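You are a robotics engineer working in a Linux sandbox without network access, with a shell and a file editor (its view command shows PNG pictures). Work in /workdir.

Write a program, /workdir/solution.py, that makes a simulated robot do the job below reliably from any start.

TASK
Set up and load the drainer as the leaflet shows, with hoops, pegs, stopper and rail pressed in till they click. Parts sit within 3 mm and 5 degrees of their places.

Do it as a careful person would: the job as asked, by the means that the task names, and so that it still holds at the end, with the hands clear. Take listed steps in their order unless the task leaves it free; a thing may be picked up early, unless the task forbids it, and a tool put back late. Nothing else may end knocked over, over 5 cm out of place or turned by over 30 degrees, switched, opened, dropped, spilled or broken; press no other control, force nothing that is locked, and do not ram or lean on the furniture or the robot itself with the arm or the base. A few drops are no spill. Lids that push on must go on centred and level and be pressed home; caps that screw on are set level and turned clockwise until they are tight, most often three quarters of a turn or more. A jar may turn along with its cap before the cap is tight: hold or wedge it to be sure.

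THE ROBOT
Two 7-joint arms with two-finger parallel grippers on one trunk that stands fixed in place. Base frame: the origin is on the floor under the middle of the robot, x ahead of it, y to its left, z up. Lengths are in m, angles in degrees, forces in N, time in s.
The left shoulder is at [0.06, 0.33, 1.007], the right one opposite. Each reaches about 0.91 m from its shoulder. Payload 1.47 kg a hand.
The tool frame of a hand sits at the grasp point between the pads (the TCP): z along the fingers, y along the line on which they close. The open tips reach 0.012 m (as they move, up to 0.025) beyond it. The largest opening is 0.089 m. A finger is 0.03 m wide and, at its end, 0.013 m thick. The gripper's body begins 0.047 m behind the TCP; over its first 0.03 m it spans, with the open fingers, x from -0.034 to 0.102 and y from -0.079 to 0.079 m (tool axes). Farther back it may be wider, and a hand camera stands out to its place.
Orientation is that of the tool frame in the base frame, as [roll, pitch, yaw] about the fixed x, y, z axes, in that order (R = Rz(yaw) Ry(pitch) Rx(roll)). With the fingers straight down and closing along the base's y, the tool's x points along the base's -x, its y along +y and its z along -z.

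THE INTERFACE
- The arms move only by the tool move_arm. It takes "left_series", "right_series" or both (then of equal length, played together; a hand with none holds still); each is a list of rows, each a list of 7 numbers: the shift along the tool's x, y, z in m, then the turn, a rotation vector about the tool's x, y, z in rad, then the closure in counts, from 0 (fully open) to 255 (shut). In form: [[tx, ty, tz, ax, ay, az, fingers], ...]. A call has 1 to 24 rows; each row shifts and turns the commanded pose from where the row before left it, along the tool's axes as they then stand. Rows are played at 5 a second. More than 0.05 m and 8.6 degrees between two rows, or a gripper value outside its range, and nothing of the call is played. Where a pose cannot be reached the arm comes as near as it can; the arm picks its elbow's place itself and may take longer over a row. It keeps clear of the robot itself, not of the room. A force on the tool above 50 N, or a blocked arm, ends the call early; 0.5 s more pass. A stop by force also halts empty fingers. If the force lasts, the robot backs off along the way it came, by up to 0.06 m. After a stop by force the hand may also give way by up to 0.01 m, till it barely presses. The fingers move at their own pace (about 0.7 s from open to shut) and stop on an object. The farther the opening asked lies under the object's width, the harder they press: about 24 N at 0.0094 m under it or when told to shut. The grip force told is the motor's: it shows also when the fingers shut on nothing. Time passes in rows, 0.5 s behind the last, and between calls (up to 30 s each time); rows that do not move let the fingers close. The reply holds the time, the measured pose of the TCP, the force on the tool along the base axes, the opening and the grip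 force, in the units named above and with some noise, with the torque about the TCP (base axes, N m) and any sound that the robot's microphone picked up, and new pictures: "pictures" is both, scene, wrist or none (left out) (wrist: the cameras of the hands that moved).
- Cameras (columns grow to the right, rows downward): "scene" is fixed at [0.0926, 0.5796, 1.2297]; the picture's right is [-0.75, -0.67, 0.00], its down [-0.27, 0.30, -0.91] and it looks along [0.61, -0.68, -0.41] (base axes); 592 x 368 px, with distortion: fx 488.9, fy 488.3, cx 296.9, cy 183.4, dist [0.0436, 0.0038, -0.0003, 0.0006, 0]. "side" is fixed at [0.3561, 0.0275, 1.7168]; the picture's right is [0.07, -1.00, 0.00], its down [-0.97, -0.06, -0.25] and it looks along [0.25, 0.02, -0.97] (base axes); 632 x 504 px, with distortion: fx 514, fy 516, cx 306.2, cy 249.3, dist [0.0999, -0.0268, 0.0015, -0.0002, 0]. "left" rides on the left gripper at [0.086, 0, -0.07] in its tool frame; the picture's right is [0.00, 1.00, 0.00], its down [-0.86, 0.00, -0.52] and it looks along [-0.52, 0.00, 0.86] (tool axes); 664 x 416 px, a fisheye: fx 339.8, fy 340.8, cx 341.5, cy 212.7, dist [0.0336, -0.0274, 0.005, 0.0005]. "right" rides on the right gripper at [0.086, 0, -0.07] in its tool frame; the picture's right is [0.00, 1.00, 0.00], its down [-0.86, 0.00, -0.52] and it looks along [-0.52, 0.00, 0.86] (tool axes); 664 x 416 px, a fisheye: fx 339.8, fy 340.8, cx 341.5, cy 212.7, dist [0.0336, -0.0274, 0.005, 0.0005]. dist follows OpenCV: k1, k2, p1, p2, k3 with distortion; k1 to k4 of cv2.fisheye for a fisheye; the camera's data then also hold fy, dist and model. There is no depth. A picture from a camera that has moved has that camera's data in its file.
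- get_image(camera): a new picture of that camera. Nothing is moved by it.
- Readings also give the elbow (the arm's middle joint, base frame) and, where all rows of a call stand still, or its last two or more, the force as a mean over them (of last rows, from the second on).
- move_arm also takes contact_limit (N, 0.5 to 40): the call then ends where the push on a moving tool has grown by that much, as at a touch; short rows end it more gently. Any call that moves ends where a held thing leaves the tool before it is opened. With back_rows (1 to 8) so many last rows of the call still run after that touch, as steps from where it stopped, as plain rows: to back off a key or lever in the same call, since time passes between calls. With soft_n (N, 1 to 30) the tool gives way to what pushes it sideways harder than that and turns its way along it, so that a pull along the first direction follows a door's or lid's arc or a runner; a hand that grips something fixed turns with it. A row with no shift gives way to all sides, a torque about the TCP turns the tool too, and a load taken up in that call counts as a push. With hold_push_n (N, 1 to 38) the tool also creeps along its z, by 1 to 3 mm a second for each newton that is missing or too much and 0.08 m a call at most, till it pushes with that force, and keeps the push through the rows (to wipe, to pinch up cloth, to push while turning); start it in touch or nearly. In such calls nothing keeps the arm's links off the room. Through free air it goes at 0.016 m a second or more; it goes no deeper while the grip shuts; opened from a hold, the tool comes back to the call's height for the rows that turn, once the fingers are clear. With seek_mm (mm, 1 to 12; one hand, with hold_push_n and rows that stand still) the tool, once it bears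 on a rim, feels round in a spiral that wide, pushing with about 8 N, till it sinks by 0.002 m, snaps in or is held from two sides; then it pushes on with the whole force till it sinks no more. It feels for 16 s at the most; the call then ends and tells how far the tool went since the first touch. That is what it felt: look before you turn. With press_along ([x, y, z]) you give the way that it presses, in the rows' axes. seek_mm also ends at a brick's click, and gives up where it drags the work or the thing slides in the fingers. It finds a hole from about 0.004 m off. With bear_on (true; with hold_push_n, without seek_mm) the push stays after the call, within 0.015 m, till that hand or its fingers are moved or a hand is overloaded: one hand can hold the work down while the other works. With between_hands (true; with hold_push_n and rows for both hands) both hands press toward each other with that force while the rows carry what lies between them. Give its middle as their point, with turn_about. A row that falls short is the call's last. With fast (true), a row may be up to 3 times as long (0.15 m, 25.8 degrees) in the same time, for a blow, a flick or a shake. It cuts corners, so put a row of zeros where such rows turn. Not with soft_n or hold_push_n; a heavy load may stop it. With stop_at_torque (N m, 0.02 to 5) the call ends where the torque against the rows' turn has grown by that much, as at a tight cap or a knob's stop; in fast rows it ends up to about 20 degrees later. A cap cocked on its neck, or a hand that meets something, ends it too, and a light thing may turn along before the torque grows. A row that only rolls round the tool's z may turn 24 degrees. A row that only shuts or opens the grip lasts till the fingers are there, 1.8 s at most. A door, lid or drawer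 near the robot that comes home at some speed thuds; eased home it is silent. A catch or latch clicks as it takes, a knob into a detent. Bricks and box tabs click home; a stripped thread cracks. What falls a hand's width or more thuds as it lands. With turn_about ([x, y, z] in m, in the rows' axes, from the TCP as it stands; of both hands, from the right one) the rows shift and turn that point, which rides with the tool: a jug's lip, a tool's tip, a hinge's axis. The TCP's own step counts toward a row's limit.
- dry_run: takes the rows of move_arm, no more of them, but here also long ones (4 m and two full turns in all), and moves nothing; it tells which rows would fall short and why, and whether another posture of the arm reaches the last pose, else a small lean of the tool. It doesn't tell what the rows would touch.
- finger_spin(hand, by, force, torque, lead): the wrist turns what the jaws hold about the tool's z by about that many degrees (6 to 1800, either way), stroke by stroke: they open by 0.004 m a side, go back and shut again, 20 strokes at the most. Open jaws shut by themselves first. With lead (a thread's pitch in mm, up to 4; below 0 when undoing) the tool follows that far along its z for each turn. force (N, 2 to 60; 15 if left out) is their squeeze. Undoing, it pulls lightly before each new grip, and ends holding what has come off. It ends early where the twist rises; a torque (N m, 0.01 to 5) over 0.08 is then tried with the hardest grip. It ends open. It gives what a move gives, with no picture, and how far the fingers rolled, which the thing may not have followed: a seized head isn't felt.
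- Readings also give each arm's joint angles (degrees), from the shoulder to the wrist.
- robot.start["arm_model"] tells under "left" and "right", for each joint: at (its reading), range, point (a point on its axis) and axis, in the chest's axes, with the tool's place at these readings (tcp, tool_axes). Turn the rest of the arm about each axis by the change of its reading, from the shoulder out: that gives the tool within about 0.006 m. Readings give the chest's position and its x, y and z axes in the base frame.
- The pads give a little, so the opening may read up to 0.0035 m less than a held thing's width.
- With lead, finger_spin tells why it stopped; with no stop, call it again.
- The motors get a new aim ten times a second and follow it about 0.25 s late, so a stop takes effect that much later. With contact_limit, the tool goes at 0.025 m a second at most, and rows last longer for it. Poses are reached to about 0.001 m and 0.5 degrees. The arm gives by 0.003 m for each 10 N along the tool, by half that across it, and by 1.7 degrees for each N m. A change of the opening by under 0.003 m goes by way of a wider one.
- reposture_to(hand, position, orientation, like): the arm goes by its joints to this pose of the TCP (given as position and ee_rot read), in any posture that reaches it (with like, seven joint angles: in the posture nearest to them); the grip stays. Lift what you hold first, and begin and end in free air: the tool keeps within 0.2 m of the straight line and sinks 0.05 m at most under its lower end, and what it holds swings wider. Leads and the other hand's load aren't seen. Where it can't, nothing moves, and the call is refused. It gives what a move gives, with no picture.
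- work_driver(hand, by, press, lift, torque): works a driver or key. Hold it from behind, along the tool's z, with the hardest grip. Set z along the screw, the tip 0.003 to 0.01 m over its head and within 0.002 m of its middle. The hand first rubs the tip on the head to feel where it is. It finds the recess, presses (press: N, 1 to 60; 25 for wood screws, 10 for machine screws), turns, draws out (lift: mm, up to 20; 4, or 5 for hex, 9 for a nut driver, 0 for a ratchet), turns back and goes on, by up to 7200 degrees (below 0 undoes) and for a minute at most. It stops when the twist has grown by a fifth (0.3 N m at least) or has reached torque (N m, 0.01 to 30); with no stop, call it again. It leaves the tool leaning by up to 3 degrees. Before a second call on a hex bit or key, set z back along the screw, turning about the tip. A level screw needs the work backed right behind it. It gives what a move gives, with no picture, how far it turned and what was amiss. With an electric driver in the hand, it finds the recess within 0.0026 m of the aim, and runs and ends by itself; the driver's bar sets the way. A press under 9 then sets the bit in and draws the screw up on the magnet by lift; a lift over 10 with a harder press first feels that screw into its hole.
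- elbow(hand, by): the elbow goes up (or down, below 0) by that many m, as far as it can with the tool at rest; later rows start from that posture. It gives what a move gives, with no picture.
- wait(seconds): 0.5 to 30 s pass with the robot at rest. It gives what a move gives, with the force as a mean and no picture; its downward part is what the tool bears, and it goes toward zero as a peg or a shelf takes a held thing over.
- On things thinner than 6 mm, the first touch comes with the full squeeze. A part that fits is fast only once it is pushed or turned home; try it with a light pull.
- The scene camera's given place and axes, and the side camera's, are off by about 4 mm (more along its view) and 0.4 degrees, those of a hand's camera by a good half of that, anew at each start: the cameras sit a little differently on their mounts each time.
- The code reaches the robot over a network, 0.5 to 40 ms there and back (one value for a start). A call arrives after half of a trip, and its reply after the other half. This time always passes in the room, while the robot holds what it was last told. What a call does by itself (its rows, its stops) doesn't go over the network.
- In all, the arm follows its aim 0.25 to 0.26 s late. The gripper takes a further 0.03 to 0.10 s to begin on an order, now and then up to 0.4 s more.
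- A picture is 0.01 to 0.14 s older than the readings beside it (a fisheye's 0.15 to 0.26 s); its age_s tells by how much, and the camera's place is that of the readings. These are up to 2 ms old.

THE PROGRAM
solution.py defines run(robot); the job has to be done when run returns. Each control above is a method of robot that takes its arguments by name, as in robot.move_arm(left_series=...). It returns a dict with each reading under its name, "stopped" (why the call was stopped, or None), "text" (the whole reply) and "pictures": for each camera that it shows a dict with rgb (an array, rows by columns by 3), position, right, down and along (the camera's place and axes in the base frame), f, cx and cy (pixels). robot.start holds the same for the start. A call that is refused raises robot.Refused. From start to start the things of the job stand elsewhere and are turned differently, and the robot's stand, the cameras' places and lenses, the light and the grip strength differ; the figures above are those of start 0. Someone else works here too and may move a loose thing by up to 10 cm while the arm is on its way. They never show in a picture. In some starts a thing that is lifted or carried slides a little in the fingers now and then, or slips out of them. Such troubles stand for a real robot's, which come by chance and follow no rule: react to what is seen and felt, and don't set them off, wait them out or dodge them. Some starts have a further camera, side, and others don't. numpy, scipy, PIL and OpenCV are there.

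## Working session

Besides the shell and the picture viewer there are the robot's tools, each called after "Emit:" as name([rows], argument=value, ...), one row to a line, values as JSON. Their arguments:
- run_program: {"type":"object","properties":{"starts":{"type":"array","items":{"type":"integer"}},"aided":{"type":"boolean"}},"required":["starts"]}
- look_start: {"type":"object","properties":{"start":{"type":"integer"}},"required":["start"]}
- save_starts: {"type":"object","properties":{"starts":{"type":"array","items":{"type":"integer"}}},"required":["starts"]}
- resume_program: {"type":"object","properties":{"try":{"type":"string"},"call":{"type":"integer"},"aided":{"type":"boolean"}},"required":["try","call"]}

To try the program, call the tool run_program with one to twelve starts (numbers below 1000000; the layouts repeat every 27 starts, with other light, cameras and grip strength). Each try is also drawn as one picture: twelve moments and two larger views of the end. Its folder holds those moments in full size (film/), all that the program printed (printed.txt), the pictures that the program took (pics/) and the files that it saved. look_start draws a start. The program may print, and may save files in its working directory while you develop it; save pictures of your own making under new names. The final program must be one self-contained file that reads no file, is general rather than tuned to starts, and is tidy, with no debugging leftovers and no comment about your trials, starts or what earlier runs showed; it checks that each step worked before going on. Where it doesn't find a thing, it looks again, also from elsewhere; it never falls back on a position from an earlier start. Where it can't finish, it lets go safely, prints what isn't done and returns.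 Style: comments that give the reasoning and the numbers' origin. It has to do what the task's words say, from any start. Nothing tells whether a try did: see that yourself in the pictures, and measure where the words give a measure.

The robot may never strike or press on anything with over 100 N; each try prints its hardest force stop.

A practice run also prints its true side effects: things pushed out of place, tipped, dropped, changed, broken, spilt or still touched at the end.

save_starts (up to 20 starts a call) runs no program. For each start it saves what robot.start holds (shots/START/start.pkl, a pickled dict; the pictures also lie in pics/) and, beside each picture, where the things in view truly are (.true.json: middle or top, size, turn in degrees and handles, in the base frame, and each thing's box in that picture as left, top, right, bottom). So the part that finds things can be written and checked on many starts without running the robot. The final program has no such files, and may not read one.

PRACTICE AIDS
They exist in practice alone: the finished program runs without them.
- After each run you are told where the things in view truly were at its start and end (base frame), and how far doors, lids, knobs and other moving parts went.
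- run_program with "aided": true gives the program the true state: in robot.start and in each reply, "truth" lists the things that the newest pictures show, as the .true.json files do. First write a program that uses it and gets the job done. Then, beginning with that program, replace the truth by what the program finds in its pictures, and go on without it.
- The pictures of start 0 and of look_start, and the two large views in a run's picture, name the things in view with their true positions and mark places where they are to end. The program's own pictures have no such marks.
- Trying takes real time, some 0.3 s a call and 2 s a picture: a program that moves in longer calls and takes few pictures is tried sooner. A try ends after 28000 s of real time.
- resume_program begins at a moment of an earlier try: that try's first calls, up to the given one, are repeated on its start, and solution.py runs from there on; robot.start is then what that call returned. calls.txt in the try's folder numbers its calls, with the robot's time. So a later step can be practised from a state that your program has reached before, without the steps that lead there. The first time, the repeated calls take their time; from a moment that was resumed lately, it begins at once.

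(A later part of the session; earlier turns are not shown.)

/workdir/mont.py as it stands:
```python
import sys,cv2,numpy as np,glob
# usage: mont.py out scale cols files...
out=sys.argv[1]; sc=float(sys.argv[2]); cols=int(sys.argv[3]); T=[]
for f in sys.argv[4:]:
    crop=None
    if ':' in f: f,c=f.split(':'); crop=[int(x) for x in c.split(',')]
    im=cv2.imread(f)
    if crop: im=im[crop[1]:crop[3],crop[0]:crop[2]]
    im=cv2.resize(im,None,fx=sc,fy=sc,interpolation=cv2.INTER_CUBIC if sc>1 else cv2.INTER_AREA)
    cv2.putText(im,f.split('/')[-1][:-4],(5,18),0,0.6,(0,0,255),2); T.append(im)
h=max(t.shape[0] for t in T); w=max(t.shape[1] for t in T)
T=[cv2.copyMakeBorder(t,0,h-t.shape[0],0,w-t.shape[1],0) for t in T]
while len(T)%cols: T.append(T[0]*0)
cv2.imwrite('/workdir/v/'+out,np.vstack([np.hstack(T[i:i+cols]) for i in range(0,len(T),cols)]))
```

Emit:
resume_program(try="runs/007_start0", call=326, aided=true)

```text
start 0: the program ran to its end; ended at 443 s after 152 calls; force stops 0; side effects: none; picture: runs/008_start0/film.png
truly, at the start (base frame, m): drainer base middle [0.701, -0.005, 0.767], turned -90.0 degrees; hooked cutlery cup middle [0.711, -0.283, 0.796], turned 17.0 degrees; cup divider middle [0.593, -0.141, 0.756], turned 25.0 degrees; saucer middle [0.716, 0.191, 0.813], turned -90.0 degrees; saucer middle [0.716, 0.256, 0.813], turned -90.0 degrees; amber tea glass middle [0.571, 0.185, 0.788], turned -90.0 degrees; amber tea glass middle [0.571, 0.275, 0.788], turned -90.0 degrees; saucer hoop middle [0.561, 0.105, 0.791], turned -90.0 degrees; saucer hoop middle [0.561, 0.06, 0.791], turned -90.0 degrees; saucer hoop middle [0.561, 0.015, 0.791], turned -90.0 degrees; orange peg middle [0.561, -0.035, 0.781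], turned -90.0 degrees; orange peg middle [0.561, -0.08, 0.781], turned -90.0 degrees; black drain stopper middle [0.607, -0.322, 0.764], turned 60.0 degrees; steel rail middle [0.711, -0.19, 0.812], turned -90.0 degrees
truly, at the end (base frame, m): drainer base middle [0.705, -0.005, 0.767], turned -90.0 degrees; hooked cutlery cup middle [0.733, -0.071, 0.796], turned 91.0 degrees; cup divider middle [0.726, 0.009, 0.774], turned -53.0 degrees; saucer middle [0.693, 0.157, 0.807], turned 97.0 degrees; saucer middle [0.744, 0.038, 0.818], turned -123.0 degrees; amber tea glass middle [0.786, 0.005, 0.796], turned -44.0 degrees; amber tea glass middle [0.656, -0.014, 0.805], turned -79.0 degrees; saucer hoop middle [0.705, 0.105, 0.799], turned -90.0 degrees; saucer hoop middle [0.705, 0.075, 0.799], turned -90.0 degrees; saucer hoop middle [0.702, 0.05, 0.801], turned -90.0 degrees; orange peg middle [0.74, -0.013, 0.789], turned -88.0 degrees; black drain stopper middle [0.653, -0.08, 0.772], turned 61.0 degrees; steel rail middle [0.72, -0.122, 0.821], turned -90.0 degrees; brown parts board middle [0.657, -0.005, 0.778], turned -90.0 degrees; drainer leaflet middle [0.901, -0.005, 0.873], turned -90.0 degrees; yellow dish cloth middle [0.746, -0.464, 0.762]
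.20103861 -0.6        17.28097548]
grip 77.0 w 0.0617 gf 0.1 F [-0.1  0.2 -0.9] None 418.0
left go [ 0.7387 -0.0126  0.9749] err mm [ 0.  -1.1 -3.2] deg [0. 0. 0.] F [-0.3  0.6  0.3] w 0.0617 q [26.9, 51.1, 5.8, 46.9, -15.7, 64.3, 34.6] None t 419.4
TRUTH [('amber tea glass', [0.785, 0.007, 0.795], -38.0, 81), ('amber tea glass', [0.572, 0.275, 0.788], -90.0, 180)]
left go [0.5685 0.275  0.9696] err mm [-0.4  1.2 -1.3] deg [ 0.09 -0.1  -0.07] F [0.6 0.2 0.7] w 0.0752 q [5.3, -4.6, 1.3, 128.9, -3.8, 35.8, 9.3] None t 421.9
servo [[-0.7, -0.5, 0.8], [0.2, 0.0, -0.4]] [ 0.2  0.  -0.4]
grip 140.0 w 0.0507 gf 22.8 F [-0.2 -0.4  0.9] None 425.8
left go [0.5685 0.275  0.9796] err mm [ 0.1 -1.  -0. ] deg [ 0.09  0.1  -0.07] F [ 0.9  0.2 -1.3] w 0.0507 q [5.0, -5.2, 2.0, 127.5, -3.7, 38.0, 9.5] None t 427.3
TRUTH [('amber tea glass', [0.785, 0.007, 0.795], -37.0, 81), ('amber tea glass', [0.572, 0.274, 0.948], -90.0, 180)]
left go [ 0.6665 -0.012   0.9776] err mm [-0.9 -1.1  0.9] deg [ 0.19 -0.   -0.03] F [ 0.7  0.7 -1.1] w 0.0507 q [25.4, 33.1, 10.1, 75.5, -19.7, 56.3, 41.7] None t 429.6
servo [[-0.3, -1.2, -1.0], [-0.1, 0.4, 0.6], [0.2, -0.2, 0.3]] [ 0.2 -0.2  0.3]
servo [[-0.0, -0.8, -6.8], [-0.5, 0.0, -6.3], [-1.8, 1.0, -5.9], [4.9, 2.2, 7.2], [3.0, 1.3, 5.8]] [-0.1 -0.2  3. ]
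left go [ 0.6665 -0.012   0.8206] err mm [ 0.3  0.4 12.4] deg [-0.19  0.4  -0.07] F [-1.1  0.2  1.1] w 0.0519 q [26.2, 41.8, 6.8, 85.3, -23.3, 38.2, 47.1] stopped in row 2 (left hand): the force on the tool changed by as much as was asked; the commanded pose now lies on the row's line, as far along as the tool got t 438.3
['stops so far: 4', "stopped in row 2 (left hand): the force on the tool changed by as much as was asked; the commanded pose now lies on the row's line, as far along as the tool got"]
[0.30103861 0.4        5.38097548]
grip 77.0 w 0.062 gf 0.1 F [0.3 0.2 0.1] None 439.8
left go [ 0.6668 -0.0116  0.963 ] err mm [ 0.1  0.6 -1.8] deg [-0.09  0.1  -0.03] F [1.1 1.1 0.4] w 0.062 q [25.5, 33.6, 9.2, 77.3, -18.9, 53.9, 41.5] None t 441.1
TRUTH [('amber tea glass', [0.786, 0.005, 0.796], -44.0, 86), ('amber tea glass', [0.656, -0.014, 0.805], -79.0, 143)]
left go [0.6516 0.     0.9802] err mm [ 0.3  1.7 -5.3] deg [-0.09  0.2   0.06] F [-0.7  0.3 -1.3] w 0.062 q [26.1, 25.9, 7.6, 88.9, -22.7, 46.2, 45.4] None t 441.9
left go [0.558  0.     0.8894] err mm [ 1.1  0.9 -0.4] deg [-0.35  0.3  -0.19] F [0.3 0.4 0.5] w 0.062 q [51.3, 17.1, -13.0, 121.5, -98.4, 28.2, 127.7] None t 443.3
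```

```bash
cd /workdir; ls; ls runs; cat lib0.py; cat e5.py
```

```text
ba.py
camlib.py
e1.py
e2.py
e3.py
e4.py
e5.py
kin.py
lib0.py
meas.py
mont.py
mounts.pkl
pics
runs
shots
solution.py
start0
v
003_start11
004_start0
005_start21
006_start21
007_start0
008_start0
import numpy as np, cv2, pickle, time, os
from scipy.spatial.transform import Rotation as Rot
def unit(v): v=np.asarray(v,float); return v/np.linalg.norm(v)
def Rz(d): return Rot.from_euler('z',d,degrees=True).as_matrix()
def Ry(d): return Rot.from_euler('y',d,degrees=True).as_matrix()
def Rx(d): return Rot.from_euler('x',d,degrees=True).as_matrix()
DOWN=np.diag([1.,-1,-1])
def ori(yaw,pitch,roll=0): return Rz(yaw)@Ry(-pitch)@Rx(roll)@DOWN
CAM=np.array([0.086,0,-0.07])
class H:
    def __init__(s,robot,hand):
        s.r=robot; s.h=hand; s.upd(robot.start); s.p,s.R=s.mp.copy(),s.mR.copy(); s.g=0
    def upd(s,r):
        s.last=r
        s.mp=np.array(r[s.h+'_position']); s.mR=Rot.from_euler('xyz',r[s.h+'_ee_rot'],degrees=True).as_matrix()
        s.F=np.array(r[s.h+'_contact_force']); s.w=r[s.h+'_gripper_width']; s.q=r.get(s.h+'_joint angles')
    def rows(s,p,R,g,step=0.04,ang=8.0):
        rv=Rot.from_matrix(s.R.T@R).as_rotvec(); n=int(max(1,np.ceil(np.linalg.norm(p-s.p)/step),np.ceil(np.degrees(np.linalg.norm(rv))/ang)))
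        out=[]; Rc=s.R
        for i in range(n):
            out.append([*(Rc.T@(p-s.p)/n),*(rv/n),g]); Rc=Rc@Rot.from_rotvec(rv/n).as_matrix()
        return [[float(x) for x in r] for r in out]
    def go(s,p,R=None,g=None,step=0.04,verbose=True,**kw):
        p=np.array(p,float); R=s.R if R is None else R; s.g=s.g if g is None else g
        rows=s.rows(p,R,s.g,step)
        for i in range(0,len(rows),24):
            r=s.r.move_arm(**{s.h+'_series':rows[i:i+24]},**kw); s.upd(r)
            if r['stopped']: break
        s.p,s.R=p,R
        if verbose: print(s.h,'go',p.round(4),'err mm',((s.mp-p)*1000).round(1),'deg',np.degrees(Rot.from_matrix(s.mR@R.T).as_rotvec()).round(2),'F',s.F,'w',s.w,'q',s.q,r['stopped'],'t',r['time_s'])
        if r['stopped']: s.p,s.R=s.mp.copy(),s.mR.copy()
        return r
    def repost(s,p,R,like=None):
        kw={} if like is None else {'like':[float(x) for x in like]}
        r=s.r.reposture_to(hand=s.h,position=[float(x) for x in p],orientation=[float(x) for x in Rot.from_matrix(R).as_euler('xyz',degrees=True)],**kw)
        s.upd(r); s.p,s.R=np.array(p,float),R; print(r['text'])
    def pic(s):
        r=s.r.get_image(camera=s.h); return r
    def look(s,c,R):
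        s.go(np.array(c)-R@CAM,R); return s.pic()
def rotm(a,t):
    K=np.array([[0,-a[2],a[1]],[a[2],0,-a[0]],[-a[1],a[0],0]]); return np.eye(3)+np.sin(t)*K+(1-np.cos(t))*K@K
class Arm:
    def __init__(s,start,hand):
        m=start['arm_model'][hand]; s.at=np.radians(m['at']); s.rng=np.radians(m['range'])
        c=np.array(start['chest position']); s.pt=np.array(m['point'])+c; s.ax=np.array([unit(a) for a in m['axis']])
        s.tcp=np.array(m['tcp'])+c; s.R0=np.array(m['tool_axes']).T
    def fk(s,q):
        R=np.eye(3); t=np.zeros(3); P=[];A=[]
        for i in range(7):
            P.append(R@s.pt[i]+t); A.append(R@s.ax[i])
            r=rotm(s.ax[i],q[i]-s.at[i]); t=t+R@(s.pt[i]-r@s.pt[i]); R=R@r
        return R@s.tcp+t,R@s.R0,np.array(P),np.array(A)
    def ik(s,p,R,q,it=60):
        q=q.copy()
        for _ in range(it):
            pp,RR,P,A=s.fk(q); e=np.r_[p-pp,0.3*Rot.from_matrix(R@RR.T).as_rotvec()]
            if np.linalg.norm(e)<2e-4: break
            J=np.vstack([np.cross(A,pp-P).T,0.3*A.T]); dq=J.T@np.linalg.solve(J@J.T+1e-4*np.eye(6),e)
            q=np.clip(q+dq/max(1,np.abs(dq).max()/0.3),s.rng[:,0],s.rng[:,1])
        return q,np.linalg.norm(e)
    def best(s,p,R):
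        rng=np.random.default_rng(0); B=None
        for k in range(25):
            q0=np.radians([0,20,0,100,0,40,0])+rng.normal(size=7)*np.radians([20,10,30,10,80,50,90])*(k>0)
            q,e=s.ik(np.array(p),R,np.clip(q0,s.rng[:,0],s.rng[:,1]))
            if e>5e-4: continue
            c=(((q-s.rng.mean(1))/np.diff(s.rng).ravel()*2)**4).sum()-s.fk(q)[2][3,2]
            if B is None or c<B[0]: B=(c,q)
        return None if B is None else np.degrees(B[1])
def jump(A,p,R):
    q=Arm(A.r.start,A.h).best(p,R); assert q is not None,(p,R)
    r=A.r.reposture_to(hand=A.h,position=[float(x) for x in p],orientation=[float(x) for x in Rot.from_matrix(R).as_euler('xyz',degrees=True)],like=[float(x) for x in q])
    A.upd(r); A.p,A.R=np.array(p,float),R; print('jump',A.h,np.round(p,3),q.round(),A.q,r['stopped'],r['time_s'])
def grip(A,g,n=4,**kw):
    A.g=g; r=A.r.move_arm(**{A.h+'_series':[[0,0,0,0,0,0,g]]*n},**kw); A.upd(r); print('grip',g,'w',A.w,'gf',r[A.h+'_grasp_force'],'F',A.F,r['stopped'],r['time_s']); return r
def cnt(w): return float(np.clip(round((0.0888-w)/0.000349),0,255))
def tip(w): return 0.025-0.06+np.sqrt(0.06**2-(w/2-0.007)**2)
def extra(r): return [l for l in r['text'].split('\n') if not l.startswith(('left_','right_','chest','time_s'))]
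def tru(robot,name,cam='side'):
    r=robot.get_image(camera=cam); T=[t for t in r['truth'] if name in t['name']]
    print('TRUTH',[(t['name'],t['centre'],t.get('yaw'),t.get('tilt')) for t in T]); return T
def settle(A,p,R=None):
    r=A.go(p,R,verbose=False); A.upd(A.r.wait(seconds=0.5))
    print('settled',((A.mp-A.p)*1000).round(1),np.degrees(Rot.from_matrix(A.mR@A.R.T).as_rotvec()).round(2),A.q)
def extra(r): return [l for l in r['text'].split('\n') if not l.startswith(('left_','right_','chest','time_s')) and 'joints allow' not in l]
def servo(A,p,R=None,tol=0.0004,n=5):
    p=np.array(p,float); R=A.R if R is None else R
    A.go(p,R,verbose=False); o=[]
    for i in range(n):
        e=p-A.mp; er=Rot.from_matrix(R@A.mR.T).as_rotvec(); o.append((e*1000).round(1).tolist())
        if np.abs(e).max()<tol: break
        A.go(A.p+e,Rot.from_rotvec(er).as_matrix()@A.R,verbose=False)
    A.p,A.R=p,R
    print('servo',o,((p-A.mp)*1000).round(1))
def run(robot):
    R=H(robot,'right'); L=H(robot,'left'); y0=-0.004; X=0.705; Z=0.752; up=np.array([0,0,1.])
    def lower(A,dz,lim=3):
        r=A.go(A.p-dz*up,step=0.005,contact_limit=lim); print(extra(r))
    # cup
    O=Rz(17+90)@ori(0,15); c=np.array([0.712,-0.283,Z]); off=0.082*up-O[:,2]*(tip(0.057)-0.012)
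    R.go([0.6,-0.25,0.97],ori(0,15),g=0)
    R.go(c+off+0.10*up,O); servo(R,c+off); grip(R,255); R.pic(); R.go(c+off+0.15*up); tru(robot,'cup')
    O=ori(0,15); off=0.082*up-O[:,2]*(tip(0.057)-0.012); d=np.array([X+0.015,y0-0.117+0.003+0.001+0.0155,0.870-0.085])
    R.go(d+off+0.11*up,O); servo(R,d+off+0.025*up); R.pic(); tru(robot,'cup'); lower(R,0.035); print((R.mp-d-off)*1000); grip(R,cnt(0.07)); R.go(R.p+0.08*up); tru(robot,'cup'); R.pic()
    # divider
    hd=np.array([np.sin(np.radians(25)),-np.cos(np.radians(25)),0]); O=ori(-65,-15); head=np.array([0.5935,-0.141,0.758])+0.042*hd
    p=head+0.008*hd-O[:,2]*(tip(0.026))-0.001*up
    jump(R,p+0.2*up,O); grip(R,cnt(0.045)); servo(R,p+0.02*up); R.pic(); lower(R,0.02,2); grip(R,255); R.pic(); R.go(R.p+0.15*up); T=tru(robot,'divider'); print(R.mp); R.pic()
    Rd=np.stack([np.cross(np.cross(hd,np.cross(up,hd)),hd)*0+np.cross(up,hd),np.zeros(3),hd],1)
    t=np.radians(3); hz=hd*np.cos(t)+up*np.sin(t); hx=np.cross(up,hd); Rd=np.stack([hx,np.cross(hz,hx),hz],1)
    G=Rd.T@R.mR; gp=Rd.T@(R.mp-np.array(T[0]['centre']))
    for s in (1,-1):
        Rg=np.stack([[0,s,0],np.cross(up,[0,s,0]),up],1)
        if (Rg@G)[0,2]>0: break
    cup=tru(robot,'cutlery')[0]['centre']; goal=np.array([cup[0],cup[1]+0.0063,0.785+0.003+0.0495])
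    O=Rg@G; p=goal+Rg@gp; print(O.round(2),p)
    jump(R,p+0.14*up,O); servo(R,p+0.09*up); R.pic(); tru(robot,'divider'); lower(R,0.087); print((R.mp-p)*1000); tru(robot,'divider'); grip(R,cnt(0.036)); R.go(R.p+0.08*up); tru(robot,'cup')
    R.go([0.5,-0.3,1.0])
    # saucers
    for i,roll in ((0,0),(1,-8)):
        O=ori(0,20,roll); c=np.array([0.717,0.191+0.065*i,0.813]); off=-ori(0,20)[:,2]*0.048+np.array([0,-0.003,0])-O[:,2]*0.023
        L.go(c+off+0.1*up,O,g=cnt(0.03)); servo(L,c+off); grip(L,255); tru(robot,'saucer'); L.pic(); L.go(L.p+0.12*up); tru(robot,'saucer'); L.pic(); print(L.mp)
        d=np.array([X,y0+0.095-0.03*i,0.833])
        L.go(d+off+0.1*up); servo(L,d+off+0.075*up); lower(L,0.085); print((L.mp-d-off)*1000); tru(robot,'saucer'); grip(L,cnt(0.022)); L.go(L.p+0.08*up); tru(robot,'saucer'); L.pic()
    for i in (0,1):
        O=ori(0,20); c=np.array([0.572,0.185+0.09*i,Z]); off=0.058*up-O[:,2]*(tip(0.05)-0.012)
        L.go(c+off+0.15*up,O,g=cnt(0.075)); servo(L,c+off); grip(L,cnt(0.04)); L.pic(); L.go(L.p+0.16*up); tru(robot,'glass')
        d=np.array([X+0.035-0.07*i,y0-0.008,0.76])
        L.go(d+off+0.15*up); servo(L,d+off+0.07*up); servo(L,d+off+0.008*up); lower(L,0.015); print((L.mp-d-off)*1000); grip(L,cnt(0.062)); L.go(L.p+0.13*up); tru(robot,'glass')
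    L.look([0.70,0.0,1.08],ori(0,25)); L.look([0.55,0.0,1.0],ori(0,55))
```

```bash
cd /workdir; cut -c1-330 runs/008_start0/printed.txt | head -120; ls runs/008_start0 runs/008_start0/pics | head -80
```

```text
right go [ 0.6  -0.25  0.97] err mm [-0.9  1.4 -1.7] deg [ 0.  -0.2  0.2] F [-1.5 -1.  -0.1] w 0.0889 q [5.7, 4.3, 3.7, 116.5, -3.8, 44.3, 11.5] None t 296.6
right go [ 0.7127 -0.2852  0.9427] err mm [ 0.3  2.1 -1.3] deg [-0.38 -0.12  0.3 ] F [ 0.3 -0.1 -0.1] w 0.0889 q [-8.9, 45.9, 15.2, 56.1, 3.3, 82.9, -105.6] None t 299.9
servo [[1.7, -0.5, 1.3], [-1.1, 0.1, -0.6], [0.5, 0.2, -0.3], [0.2, 0.1, -0.2]] [ 0.2  0.1 -0.2]
grip 255 w 0.0565 gf 24.0 F [ 0.7 -0.5  1.1] None 305.0
right go [ 0.7127 -0.2852  0.9927] err mm [ 2.1 -0.1  1.7] deg [0.08 0.43 0.1 ] F [-0.1  0.2 -0.4] w 0.0565 q [-7.4, 51.0, 15.8, 38.3, 2.4, 95.9, -103.8] None t 306.5
TRUTH [('hooked cutlery cup', [0.714, -0.283, 0.947], 17.0, 0), ('cup divider', [0.593, -0.141, 0.756], 25.0, 87)]
right go [ 0.7177 -0.1015  0.9857] err mm [ 0.6 -0.5 -0.2] deg [-0.   0.1  0.1] F [ 0.6 -0.3  0.2] w 0.0565 q [23.7, 35.4, -4.7, 69.1, -2.6, 61.6, 21.1] None t 309.8
servo [[-2.6, -8.8, -21.6], [-1.9, -6.4, -20.3], [-2.6, -5.7, -20.4], [-3.4, -5.0, -21.0], [-3.0, -5.0, -20.9]] [ -3.1  -4.4 -21. ]
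TRUTH [('hooked cutlery cup', [0.723, -0.102, 0.914], -92.0, 10), ('cup divider', [0.593, -0.141, 0.756], 25.0, 87)]
right go [ 0.7177 -0.1015  0.8657] err mm [ 3.4  4.8 56.1] deg [ 0.19 -0.6   0.15] F [0.5 0.8 2.6] w 0.0569 q [23.9, 37.6, -4.4, 76.2, -3.4, 51.6, 22.5] stopped in row 2 (right hand): the force on the tool changed by as much as was asked; the commanded pose now lies on the row's line, as far along as the tool got t 317.3
['stops so far: 3', "stopped in row 2 (right hand): the force on the tool changed by as much as was asked; the commanded pose now lies on the row's line, as far along as the tool got"]
[ 3.43341489  4.8        46.09157708]
grip 54.0 w 0.0705 gf 0.2 F [0.5 0.2 0.2] None 318.8
right go [ 0.7211 -0.0967  1.0018] err mm [-0.1  0.4 -0.3] deg [0. 0. 0.] F [0.  0.3 0.3] w 0.0705 q [23.7, 35.8, -4.2, 66.1, -3.1, 63.5, 21.6] None t 320.7
TRUTH [('hooked cutlery cup', [0.73, -0.068, 0.796], 86.0, 102), ('cup divider', [0.593, -0.141, 0.756], 25.0, 87)]
jump right [ 0.617 -0.192  0.981] [ 18.  24. -12.  84.  19.  78.  66.] [16.3, 23.7, -10.2, 84.0, 18.6, 78.1, 67.0] None 323.1
grip 126.0 w 0.0442 gf 0.0 F [ 0.2  0.2 -0.5] None 324.6
servo [[0.1, -0.5, -1.3], [0.1, -0.3, -0.0]] [ 0.1 -0.3 -0. ]
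right go [ 0.6173 -0.1921  0.7809] err mm [0.2 0.5 0.3] deg [-0.09 -0.04 -0.1 ] F [-0.2 -0.2  0.4] w 0.0442 q [15.5, 36.7, -7.4, 97.5, 23.9, 52.7, 58.9] None t 329.1
['stops so far: 3']
grip 255 w 0.028 gf 23.4 F [-0.6  0.1  0.5] None 330.8
right go [ 0.6173 -0.1921  0.9309] err mm [-0.1  0.5 -3.2] deg [-0.13  0.05 -0.17] F [-1.1  0.2 -0.8] w 0.028 q [16.0, 25.3, -9.2, 90.1, 19.2, 70.6, 65.3] None t 332.2
TRUTH [('cup divider', [0.593, -0.141, 0.903], 25.0, 87)]
[ 0.6172 -0.1916  0.9277]
TRUTH [('hooked cutlery cup', [0.73, -0.068, 0.796], 86.0, 102)]
[[ 0.31 -0.    0.95]
 [-0.   -1.   -0.  ]
 [ 0.95 -0.   -0.31]] [ 0.70826919 -0.06115184  0.89480237]
jump right [ 0.708 -0.061  1.035] [ 65.  36. -34. 101.  69. -28. -33.] [64.5, 36.5, -33.3, 101.1, 68.8, -28.0, -33.6] None 336.8
servo [[-0.5, -0.4, -0.8], [0.2, 0.5, -0.8], [-0.6, -0.3, 0.2], [-0.5, -0.5, 0.2], [0.2, 0.4, 0.3]] [0.2 0.1 0.4]
TRUTH [('cup divider', [0.73, -0.061, 0.927], 91.0, 0)]
right go [ 0.7083 -0.0612  0.8978] err mm [-1.2 -0.2 25.7] deg [0.3  0.19 0.03] F [-1.   0.   1.2] w 0.028 q [54.7, 46.1, -22.3, 105.6, 50.4, -39.3, -11.8] stopped in row 15 (right hand): the force on the tool changed by as much as was asked; the commanded pose now lies on the row's line, as far along as the tool got t 345.1
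['stops so far: 3', "stopped in row 15 (right hand): the force on the tool changed by as much as was asked; the commanded pose now lies on the row's line, as far along as the tool got"]
[-1.16919298 -0.2481644  28.69763057]
TRUTH [('cup divider', [0.729, -0.061, 0.866], 91.0, 0)]
grip 151.0 w 0.0357 gf 0.2 F [0.3 0.4 0.1] None 346.6
right go [ 0.7071 -0.0614  1.0035] err mm [ 0.5 -0.4 -0.4] deg [-0.03  0.1   0.  ] F [ 0.2  0.3 -0.4] w 0.0357 q [60.7, 37.8, -28.7, 104.1, 60.8, -31.5, -25.2] None t 347.7
TRUTH [('hooked cutlery cup', [0.73, -0.068, 0.796], 86.0, 102), ('cup divider', [0.718, 0.001, 0.778], -53.0, 91)]
right go [ 0.5 -0.3  1. ] err mm [1.8 0.6 0. ] deg [-0.03  0.    0.  ] F [ 0.5 -0.4 -0.4] w 0.0357 q [43.7, -10.6, -30.3, 170.2, 17.9, -55.1, -11.0] None t 349.9
left go [0.6927 0.188  0.9797] err mm [0.4 1.  0.2] deg [0.09 0.1  0.03] F [ 0.5 -0.8 -0.9] w 0.0301 q [9.4, 20.7, 5.2, 94.5, -9.3, 45.9, 19.4] None t 351.7
servo [[-0.4, -1.9, -2.0], [0.0, 0.6, 1.7], [-0.2, 0.8, -0.7], [0.6, 0.0, 0.6], [-0.1, 0.9, -0.6]] [0.6 0.3 0.6]
grip 255 w 0.0073 gf 23.8 F [ 2.1 -0.7 -0.2] None 358.1
TRUTH [('saucer', [0.717, 0.191, 0.813], -90.0, 89), ('saucer', [0.717, 0.256, 0.813], -90.0, 89), ('saucer hoop', [0.705, 0.105, 0.799], -90.0, 0), ('saucer hoop', [0.705, 0.075, 0.799], -90.0, 0), ('saucer hoop', [0.705, 0.045, 0.799], -90.0, 0)]
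left go [0.6927 0.188  0.9997] err mm [ 2.6  1.  -0.1] deg [ 0.09  0.4  -0.17] F [ 0.2  0.6 -0.5] w 0.0047 q [9.4, 20.6, 5.3, 91.3, -8.6, 49.5, 18.4] None t 359.4
TRUTH [('saucer', [0.718, 0.175, 0.933], -96.0, 72), ('saucer', [0.717, 0.256, 0.813], -90.0, 89), ('saucer hoop', [0.705, 0.105, 0.799], -90.0, 0), ('saucer hoop', [0.705, 0.075, 0.799], -90.0, 0), ('saucer hoop', [0.705, 0.045, 0.799], -90.0, 0)]
[0.6953 0.189  0.9996]
left go [0.6807 0.088  0.9997] err mm [-0.  -0.3 -3.5] deg [ 0.09  0.4  -0.17] F [ 0.2 -0.4 -0.7] w 0.0047 q [18.5, 24.7, 6.3, 85.5, -13.1, 52.6, 30.0] None t 360.7
servo [[0.3, 0.9, 2.5], [-0.1, -0.5, -1.4], [0.1, -0.3, 0.6], [-0.6, 0.2, -0.4], [-0.2, -0.5, 0.0]] [ 0.1  0.2 -0.7]
left go [0.6807 0.088  0.8897] err mm [ 0.2 -0.2 69.8] deg [-0.28 -0.1   0.2 ] F [ 0.   0.5 -1.2] w 0.0047 q [18.6, 25.8, 5.7, 90.2, -14.1, 46.3, 31.8] stopped in row 5 (left hand): the force on the tool changed by as much as was asked; the commanded pose now lies on the row's line, as far along as the tool got t 366.6
['heard: pop', 'stops so far: 3', "stopped in row 5 (left hand): the force on the tool changed by as much as was asked; the commanded pose now lies on the row's line, as far along as the tool got"]
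[ 0.18343018 -0.2        59.78182392]
TRUTH [('saucer', [0.704, 0.074, 0.894], -95.0, 72), ('saucer', [0.717, 0.256, 0.813], -90.0, 89), ('saucer hoop', [0.705, 0.105, 0.799], -90.0, 0), ('saucer hoop', [0.705, 0.075, 0.799], -90.0, 0), ('saucer hoop', [0.705, 0.045, 0.799], -90.0, 0)]
grip 191.0 w 0.0221 gf 0.4 F [ 0.5  0.3 -0.4] None 368.2
left go [0.6809 0.0878 1.0395] err mm [-0.1  0.9 -0.1] deg [0. 0. 0.] F [ 0.2  0.5 -0.3] w 0.0221 q [18.6, 23.5, 6.4, 80.5, -12.2, 58.1, 29.1] None t 369.4
TRUTH [('saucer', [0.693, 0.157, 0.807], 96.0, 138), ('saucer', [0.717, 0.256, 0.813], -90.0, 89), ('saucer hoop', [0.705, 0.105, 0.799], -90.0, 0), ('saucer hoop', [0.705, 0.075, 0.799], -90.0, 0), ('saucer hoop', [0.705, 0.046, 0.8], -90.0, 1)]
left go [0.6928 0.2562 0.9795] err mm [ 0.6 -1.3 -0.3] deg [ 0.28 -0.    0.  ] F [ 0.7 -0.7 -0.2] w 0.0298 q [-0.8, 18.0, 6.8, 99.2, 5.6, 42.5, 0.4] None t 371.8
servo [[-0.4, -0.5, -1.0], [-0.1, -0.4, 0.3]] [-0.1 -0.4  0.3]
grip 255 w 0.0087 gf 23.8 F [-0.2 -1.2  0.4] None 376.1
TRUTH [('saucer', [0.693, 0.157, 0.807], 96.0, 138), ('saucer', [0.717, 0.256, 0.813], -91.0, 89), ('saucer hoop', [0.705, 0.105, 0.799], -90.0, 0), ('saucer hoop', [0.705, 0.075, 0.799], -90.0, 0), ('saucer hoop', [0.705, 0.045, 0.8], -90.0, 0)]
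left go [0.6928 0.2562 0.9995] err mm [-0.5 -0.1 -1.2] deg [0.  0.2 0. ] F [ 0.5  0.1 -1.2] w 0.0047 q [-1.0, 17.0, 6.8, 97.3, 6.0, 45.5, 0.3] None t 378.0
TRUTH [('saucer', [0.693, 0.156, 0.808], 97.0, 136), ('saucer', [0.715, 0.232, 0.934], -95.0, 65), ('saucer hoop', [0.705, 0.105, 0.799], -90.0, 0), ('saucer hoop', [0.705, 0.075, 0.799], -90.0, 0), ('saucer hoop', [0.705, 0.045, 0.8], -90.0, 0)]
[0.6923 0.2561 0.9983]
left go [0.6808 0.0612 0.9995] err mm [-1.3  0.9 -1.3] deg [0.  0.2 0. ] F [ 0.8 -0.3 -1.1] w 0.0047 q [16.6, 24.2, 8.6, 87.3, -5.3, 47.4, 25.2] None t 380.3
servo [[1.2, 0.4, -1.2], [1.2, 0.0, 2.6], [-0.6, -0.1, -0.4], [-0.6, 0.0, 0.1], [-0.7, -0.2, 0.0]] [ 0.7 -0.4  0.1]
left go [0.6808 0.0612 0.8895] err mm [-0.2  0.4 17.9] deg [ 0.47 -0.   -0.03] F [-0.3 -1.  -1.2] w 0.0047 q [17.4, 29.3, 7.3, 94.8, -7.3, 34.9, 26.8] stopped in row 15 (left hand): the force on the tool changed by as much as was asked; the commanded pose now lies on the row's line, as far along as the tool got t 388.9
['stops so far: 3', "stopped in row 15 (left hand): the force on the tool changed by as much as was asked; the commanded pose now lies on the row's line, as far along as the tool got"]
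[-0.1931257   0.39901868  7.89215948]
TRUTH [('saucer', [0.693, 0.156, 0.808], 97.0, 136), ('saucer', [0.704, 0.039, 0.843], -95.0, 65), ('saucer hoop', [0.705, 0.105, 0.799], -90.0, 0), ('saucer hoop', [0.705, 0.075, 0.799], -90.0, 0), ('saucer hoop', [0.703, 0.05, 0.801], -90.0, 8)]
grip 191.0 w 0.0219 gf 0.0 F [ 0.  -0.1  0.4] None 390.4
left go [0.6806 0.0616 0.9874] err mm [-0.7  0.1  0.8] deg [-0.09  0.    0.07] F [ 0.  -0.2 -0.6] w 0.0219 q [17.1, 24.7, 8.1, 88.3, -5.9, 46.1, 25.6] None t 391.3
TRUTH [('saucer', [0.693, 0.156, 0.808], 97.0, 137), ('saucer', [0.704, 0.033, 0.832], -99.0, 47), ('saucer hoop', [0.705, 0.105, 0.799], -90.0, 0), ('saucer hoop', [0.705, 0.075, 0.799], -90.0, 0), ('saucer hoop', [0.703, 0.05, 0.8], -90.0, 9)]
left go [0.5685 0.185  0.9696] err mm [-0.1  1.1  2.1] deg [-0.38  0.1  -0.24] F [-0.2 -0.7 -0.2] w 0.075 q [12.6, -1.3, 4.7, 124.2, -8.5, 38.1, 23.0] None t 392.9
servo [[0.4, 0.7, -1.0], [-0.6, -0.2, 0.6], [0.2, -1.1, -0.5], [0.2, 0.2, 0.8], [-0.7, -0.3, -0.4]] [-0.   0.2 -0.3]
grip 140.0 w 0.0503 gf 22.7 F [-0.4 -0.2 -0.3] None 400.3
left go [0.5685 0.185  0.9796] err mm [-3. -2. -0.] deg [-0.  -0.4 -0.1] F [-0.2 -0.4 -0.6] w 0.0503 q [12.4, -2.3, 5.5, 124.2, -9.4, 39.0, 24.2] None t 402.6
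TRUTH [('amber tea glass', [0.569, 0.183, 0.948], -90.0, 180), ('amber tea glass', [0.572, 0.275, 0.788], -90.0, 180)]
left go [ 0.7365 -0.012   0.9776] err mm [-1.6  0.5  1.5] deg [-0.  -0.5 -0.1] F [0.6 0.8 0.4] w 0.0503 q [26.4, 50.4, 7.2, 46.8, -17.2, 65.8, 34.7] None t 404.5
servo [[-0.7, -0.3, -0.9], [0.8, -0.2, 0.2], [-0.0, 0.6, 0.5], [0.5, -0.1, -0.2], [-0.2, 0.6, -0.2]] [ 0.6 -0.3 -0.3]
servo [[-5.6, -0.9, -24.8], [-3.0, 0.9, -8.7], [-3.7, 1.9, -9.4], [-3.4, 1.4, -9.2], [-2.6, 0.4, -9.3]] [-2.2  0.6 -9.1]
left go [ 0.7365 -0.012   0.8206] err mm [ 2.2 -0.6 24.3] deg [-0.65 -0.7   0.06] F [-0.3  0.3  1.8] w 0.0545 q [26.1, 54.5, 4.9, 61.5, -18.2, 46.7, 39.0] stopped in row 2 (left hand): the force on the tool changed by as much as was asked; the commanded pose now lies on the row's line, as far along as the tool got t 416.7
['stops so far: 4', "stopped in row 2 (left hand): the force on the tool changed by as much as was asked; the commanded pose now lies on the row's line, as far along as the tool got"]
[ 2.20103861 -0.6        17.28097548]
grip 77.0 w 0.0617 gf 0.1 F [-0.1  0.2 -0.9] None 418.0
left go [ 0.7387 -0.0126  0.9749] err mm [ 0.  -1.1 -3.2] deg [0. 0. 0.] F [-0.3  0.6  0.3] w 0.0617 q [26.9, 51.1, 5.8, 46.9, -15.7, 64.3, 34.6] None t 419.4
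TRUTH [('amber tea glass', [0.785, 0.007, 0.795], -38.0, 81), ('amber tea glass', [0.572, 0.275, 0.788], -90.0, 180)]
left go [0.5685 0.275  0.9696] err mm [-0.4  1.2 -1.3] deg [ 0.09 -0.1  -0.07] F [0.6 0.2 0.7] w 0.0752 q [5.3, -4.6, 1.3, 128.9, -3.8, 35.8, 9.3] None t 421.9
servo [[-0.7, -0.5, 0.8], [0.2, 0.0, -0.4]] [ 0.2  0.  -0.4]
grip 140.0 w 0.0507 gf 22.8 F [-0.2 -0.4  0.9] None 425.8
left go [0.5685 0.275  0.9796] err mm [ 0.1 -1.  -0. ] deg [ 0.09  0.1  -0.07] F [ 0.9  0.2 -1.3] w 0.0507 q [5.0, -5.2, 2.0, 127.5, -3.7, 38.0, 9.5] None t 427.3
TRUTH [('amber tea glass', [0.785, 0.007, 0.795], -37.0, 81), ('amber tea glass', [0.572, 0.274, 0.948], -90.0, 180)]
left go [ 0.6665 -0.012   0.9776] err mm [-0.9 -1.1  0.9] deg [ 0.19 -0.   -0.03] F [ 0.7  0.7 -1.1] w 0.0507 q [25.4, 33.1, 10.1, 75.5, -19.7, 56.3, 41.7] None t 429.6
servo [[-0.3, -1.2, -1.0], [-0.1, 0.4, 0.6], [0.2, -0.2, 0.3]] [ 0.2 -0.2  0.3]
servo [[-0.0, -0.8, -6.8], [-0.5, 0.0, -6.3], [-1.8, 1.0, -5.9], [4.9, 2.2, 7.2], [3.0, 1.3, 5.8]] [-0.1 -0.2  3. ]
left go [ 0.6665 -0.012   0.8206] err mm [ 0.3  0.4 12.4] deg [-0.19  0.4  -0.07] F [-1.1  0.2  1.1] w 0.0519 q [26.2, 41.8, 6.8, 85.3, -23.3, 38.2, 47.1] stopped in row 2 (left hand): the force on the tool changed by as much as was asked; the commanded pose now lies on the row's line, as far along as the tool got t 438.3
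['stops so far: 4', "stopped in row 2 (left hand): the force on the tool changed by as much as was asked; the commanded pose now lies on the row's line, as far along as the tool got"]
[0.30103861 0.4        5.38097548]
grip 77.0 w 0.062 gf 0.1 F [0.3 0.2 0.1] None 439.8
left go [ 0.6668 -0.0116  0.963 ] err mm [ 0.1  0.6 -1.8] deg [-0.09  0.1  -0.03] F [1.1 1.1 0.4] w 0.062 q [25.5, 33.6, 9.2, 77.3, -18.9, 53.9, 41.5] None t 441.1
TRUTH [('amber tea glass', [0.786, 0.005, 0.796], -44.0, 86), ('amber tea glass', [0.656, -0.014, 0.805], -79.0, 143)]
left go [0.6516 0.     0.9802] err mm [ 0.3  1.7 -5.3] deg [-0.09  0.2   0.06] F [-0.7  0.3 -1.3] w 0.062 q [26.1, 25.9, 7.6, 88.9, -22.7, 46.2, 45.4] None t 441.9
left go [0.558  0.     0.8894] err mm [ 1.1  0.9 -0.4] deg [-0.35  0.3  -0.19] F [0.3 0.4 0.5] w 0.062 q [51.3, 17.1, -13.0, 121.5, -98.4, 28.2, 127.7] None t 443.3
runs/008_start0:
calls.txt
film
film.png
pics
printed.txt
solution.py

runs/008_start0/pics:
364_right.json
364_right.png
373_right.json
373_right.png
375_side.json
375_side.png
384_right.json
384_right.png
385_side.json
385_side.png
389_side.json
389_side.png
390_right.json
390_right.png
395_right.json
395_right.png
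398_right.json
398_right.png
400_side.json
400_side.png
401_right.json
401_right.png
402_side.json
402_side.png
411_right.json
411_right.png
412_side.json
412_side.png
414_side.json
414_side.png
417_side.json
417_side.png
428_side.json
428_side.png
429_left.json
429_left.png
431_side.json
431_side.png
432_left.json
432_left.png
441_side.json
441_side.png
444_side.json
444_side.png
445_left.json
445_left.png
451_side.json
451_side.png
452_left.json
452_left.png
454_side.json
454_side.png
455_left.json
455_left.png
464_side.json
464_side.png
467_side.json
467_side.png
468_left.json
468_left.png
478_left.json
478_left.png
480_side.json
480_side.png
498_side.json
498_side.png
503_left.json
503_left.png
505_side.json
505_side.png
520_side.json
```

View /workdir/runs/008_start0/film.png

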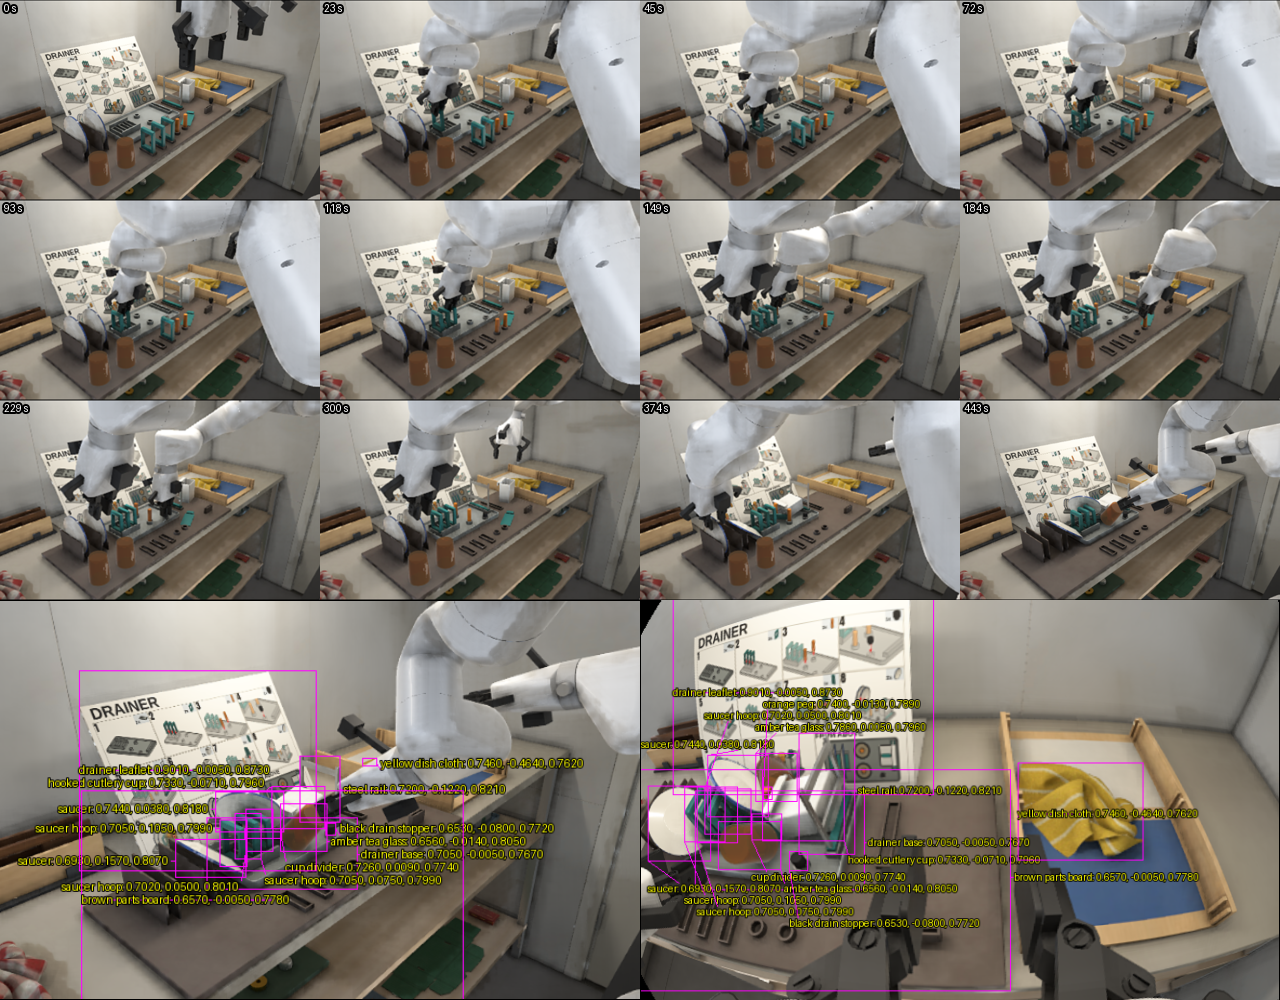

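```bash
cd /workdir; P=runs/008_start0/pics; python3 mont.py a.png 0.9 3 $P/364_right.png $P/384_right.png $P/385_side.png $P/398_right.png $P/401_right.png $P/411_right.png $P/429_left.png $P/432_left.png $P/455_left.png; ls start0/pics
```

```text
000_left.json
000_left.png
000_right.json
000_right.png
000_scene.json
000_scene.png
000_side.json
000_side.png
```

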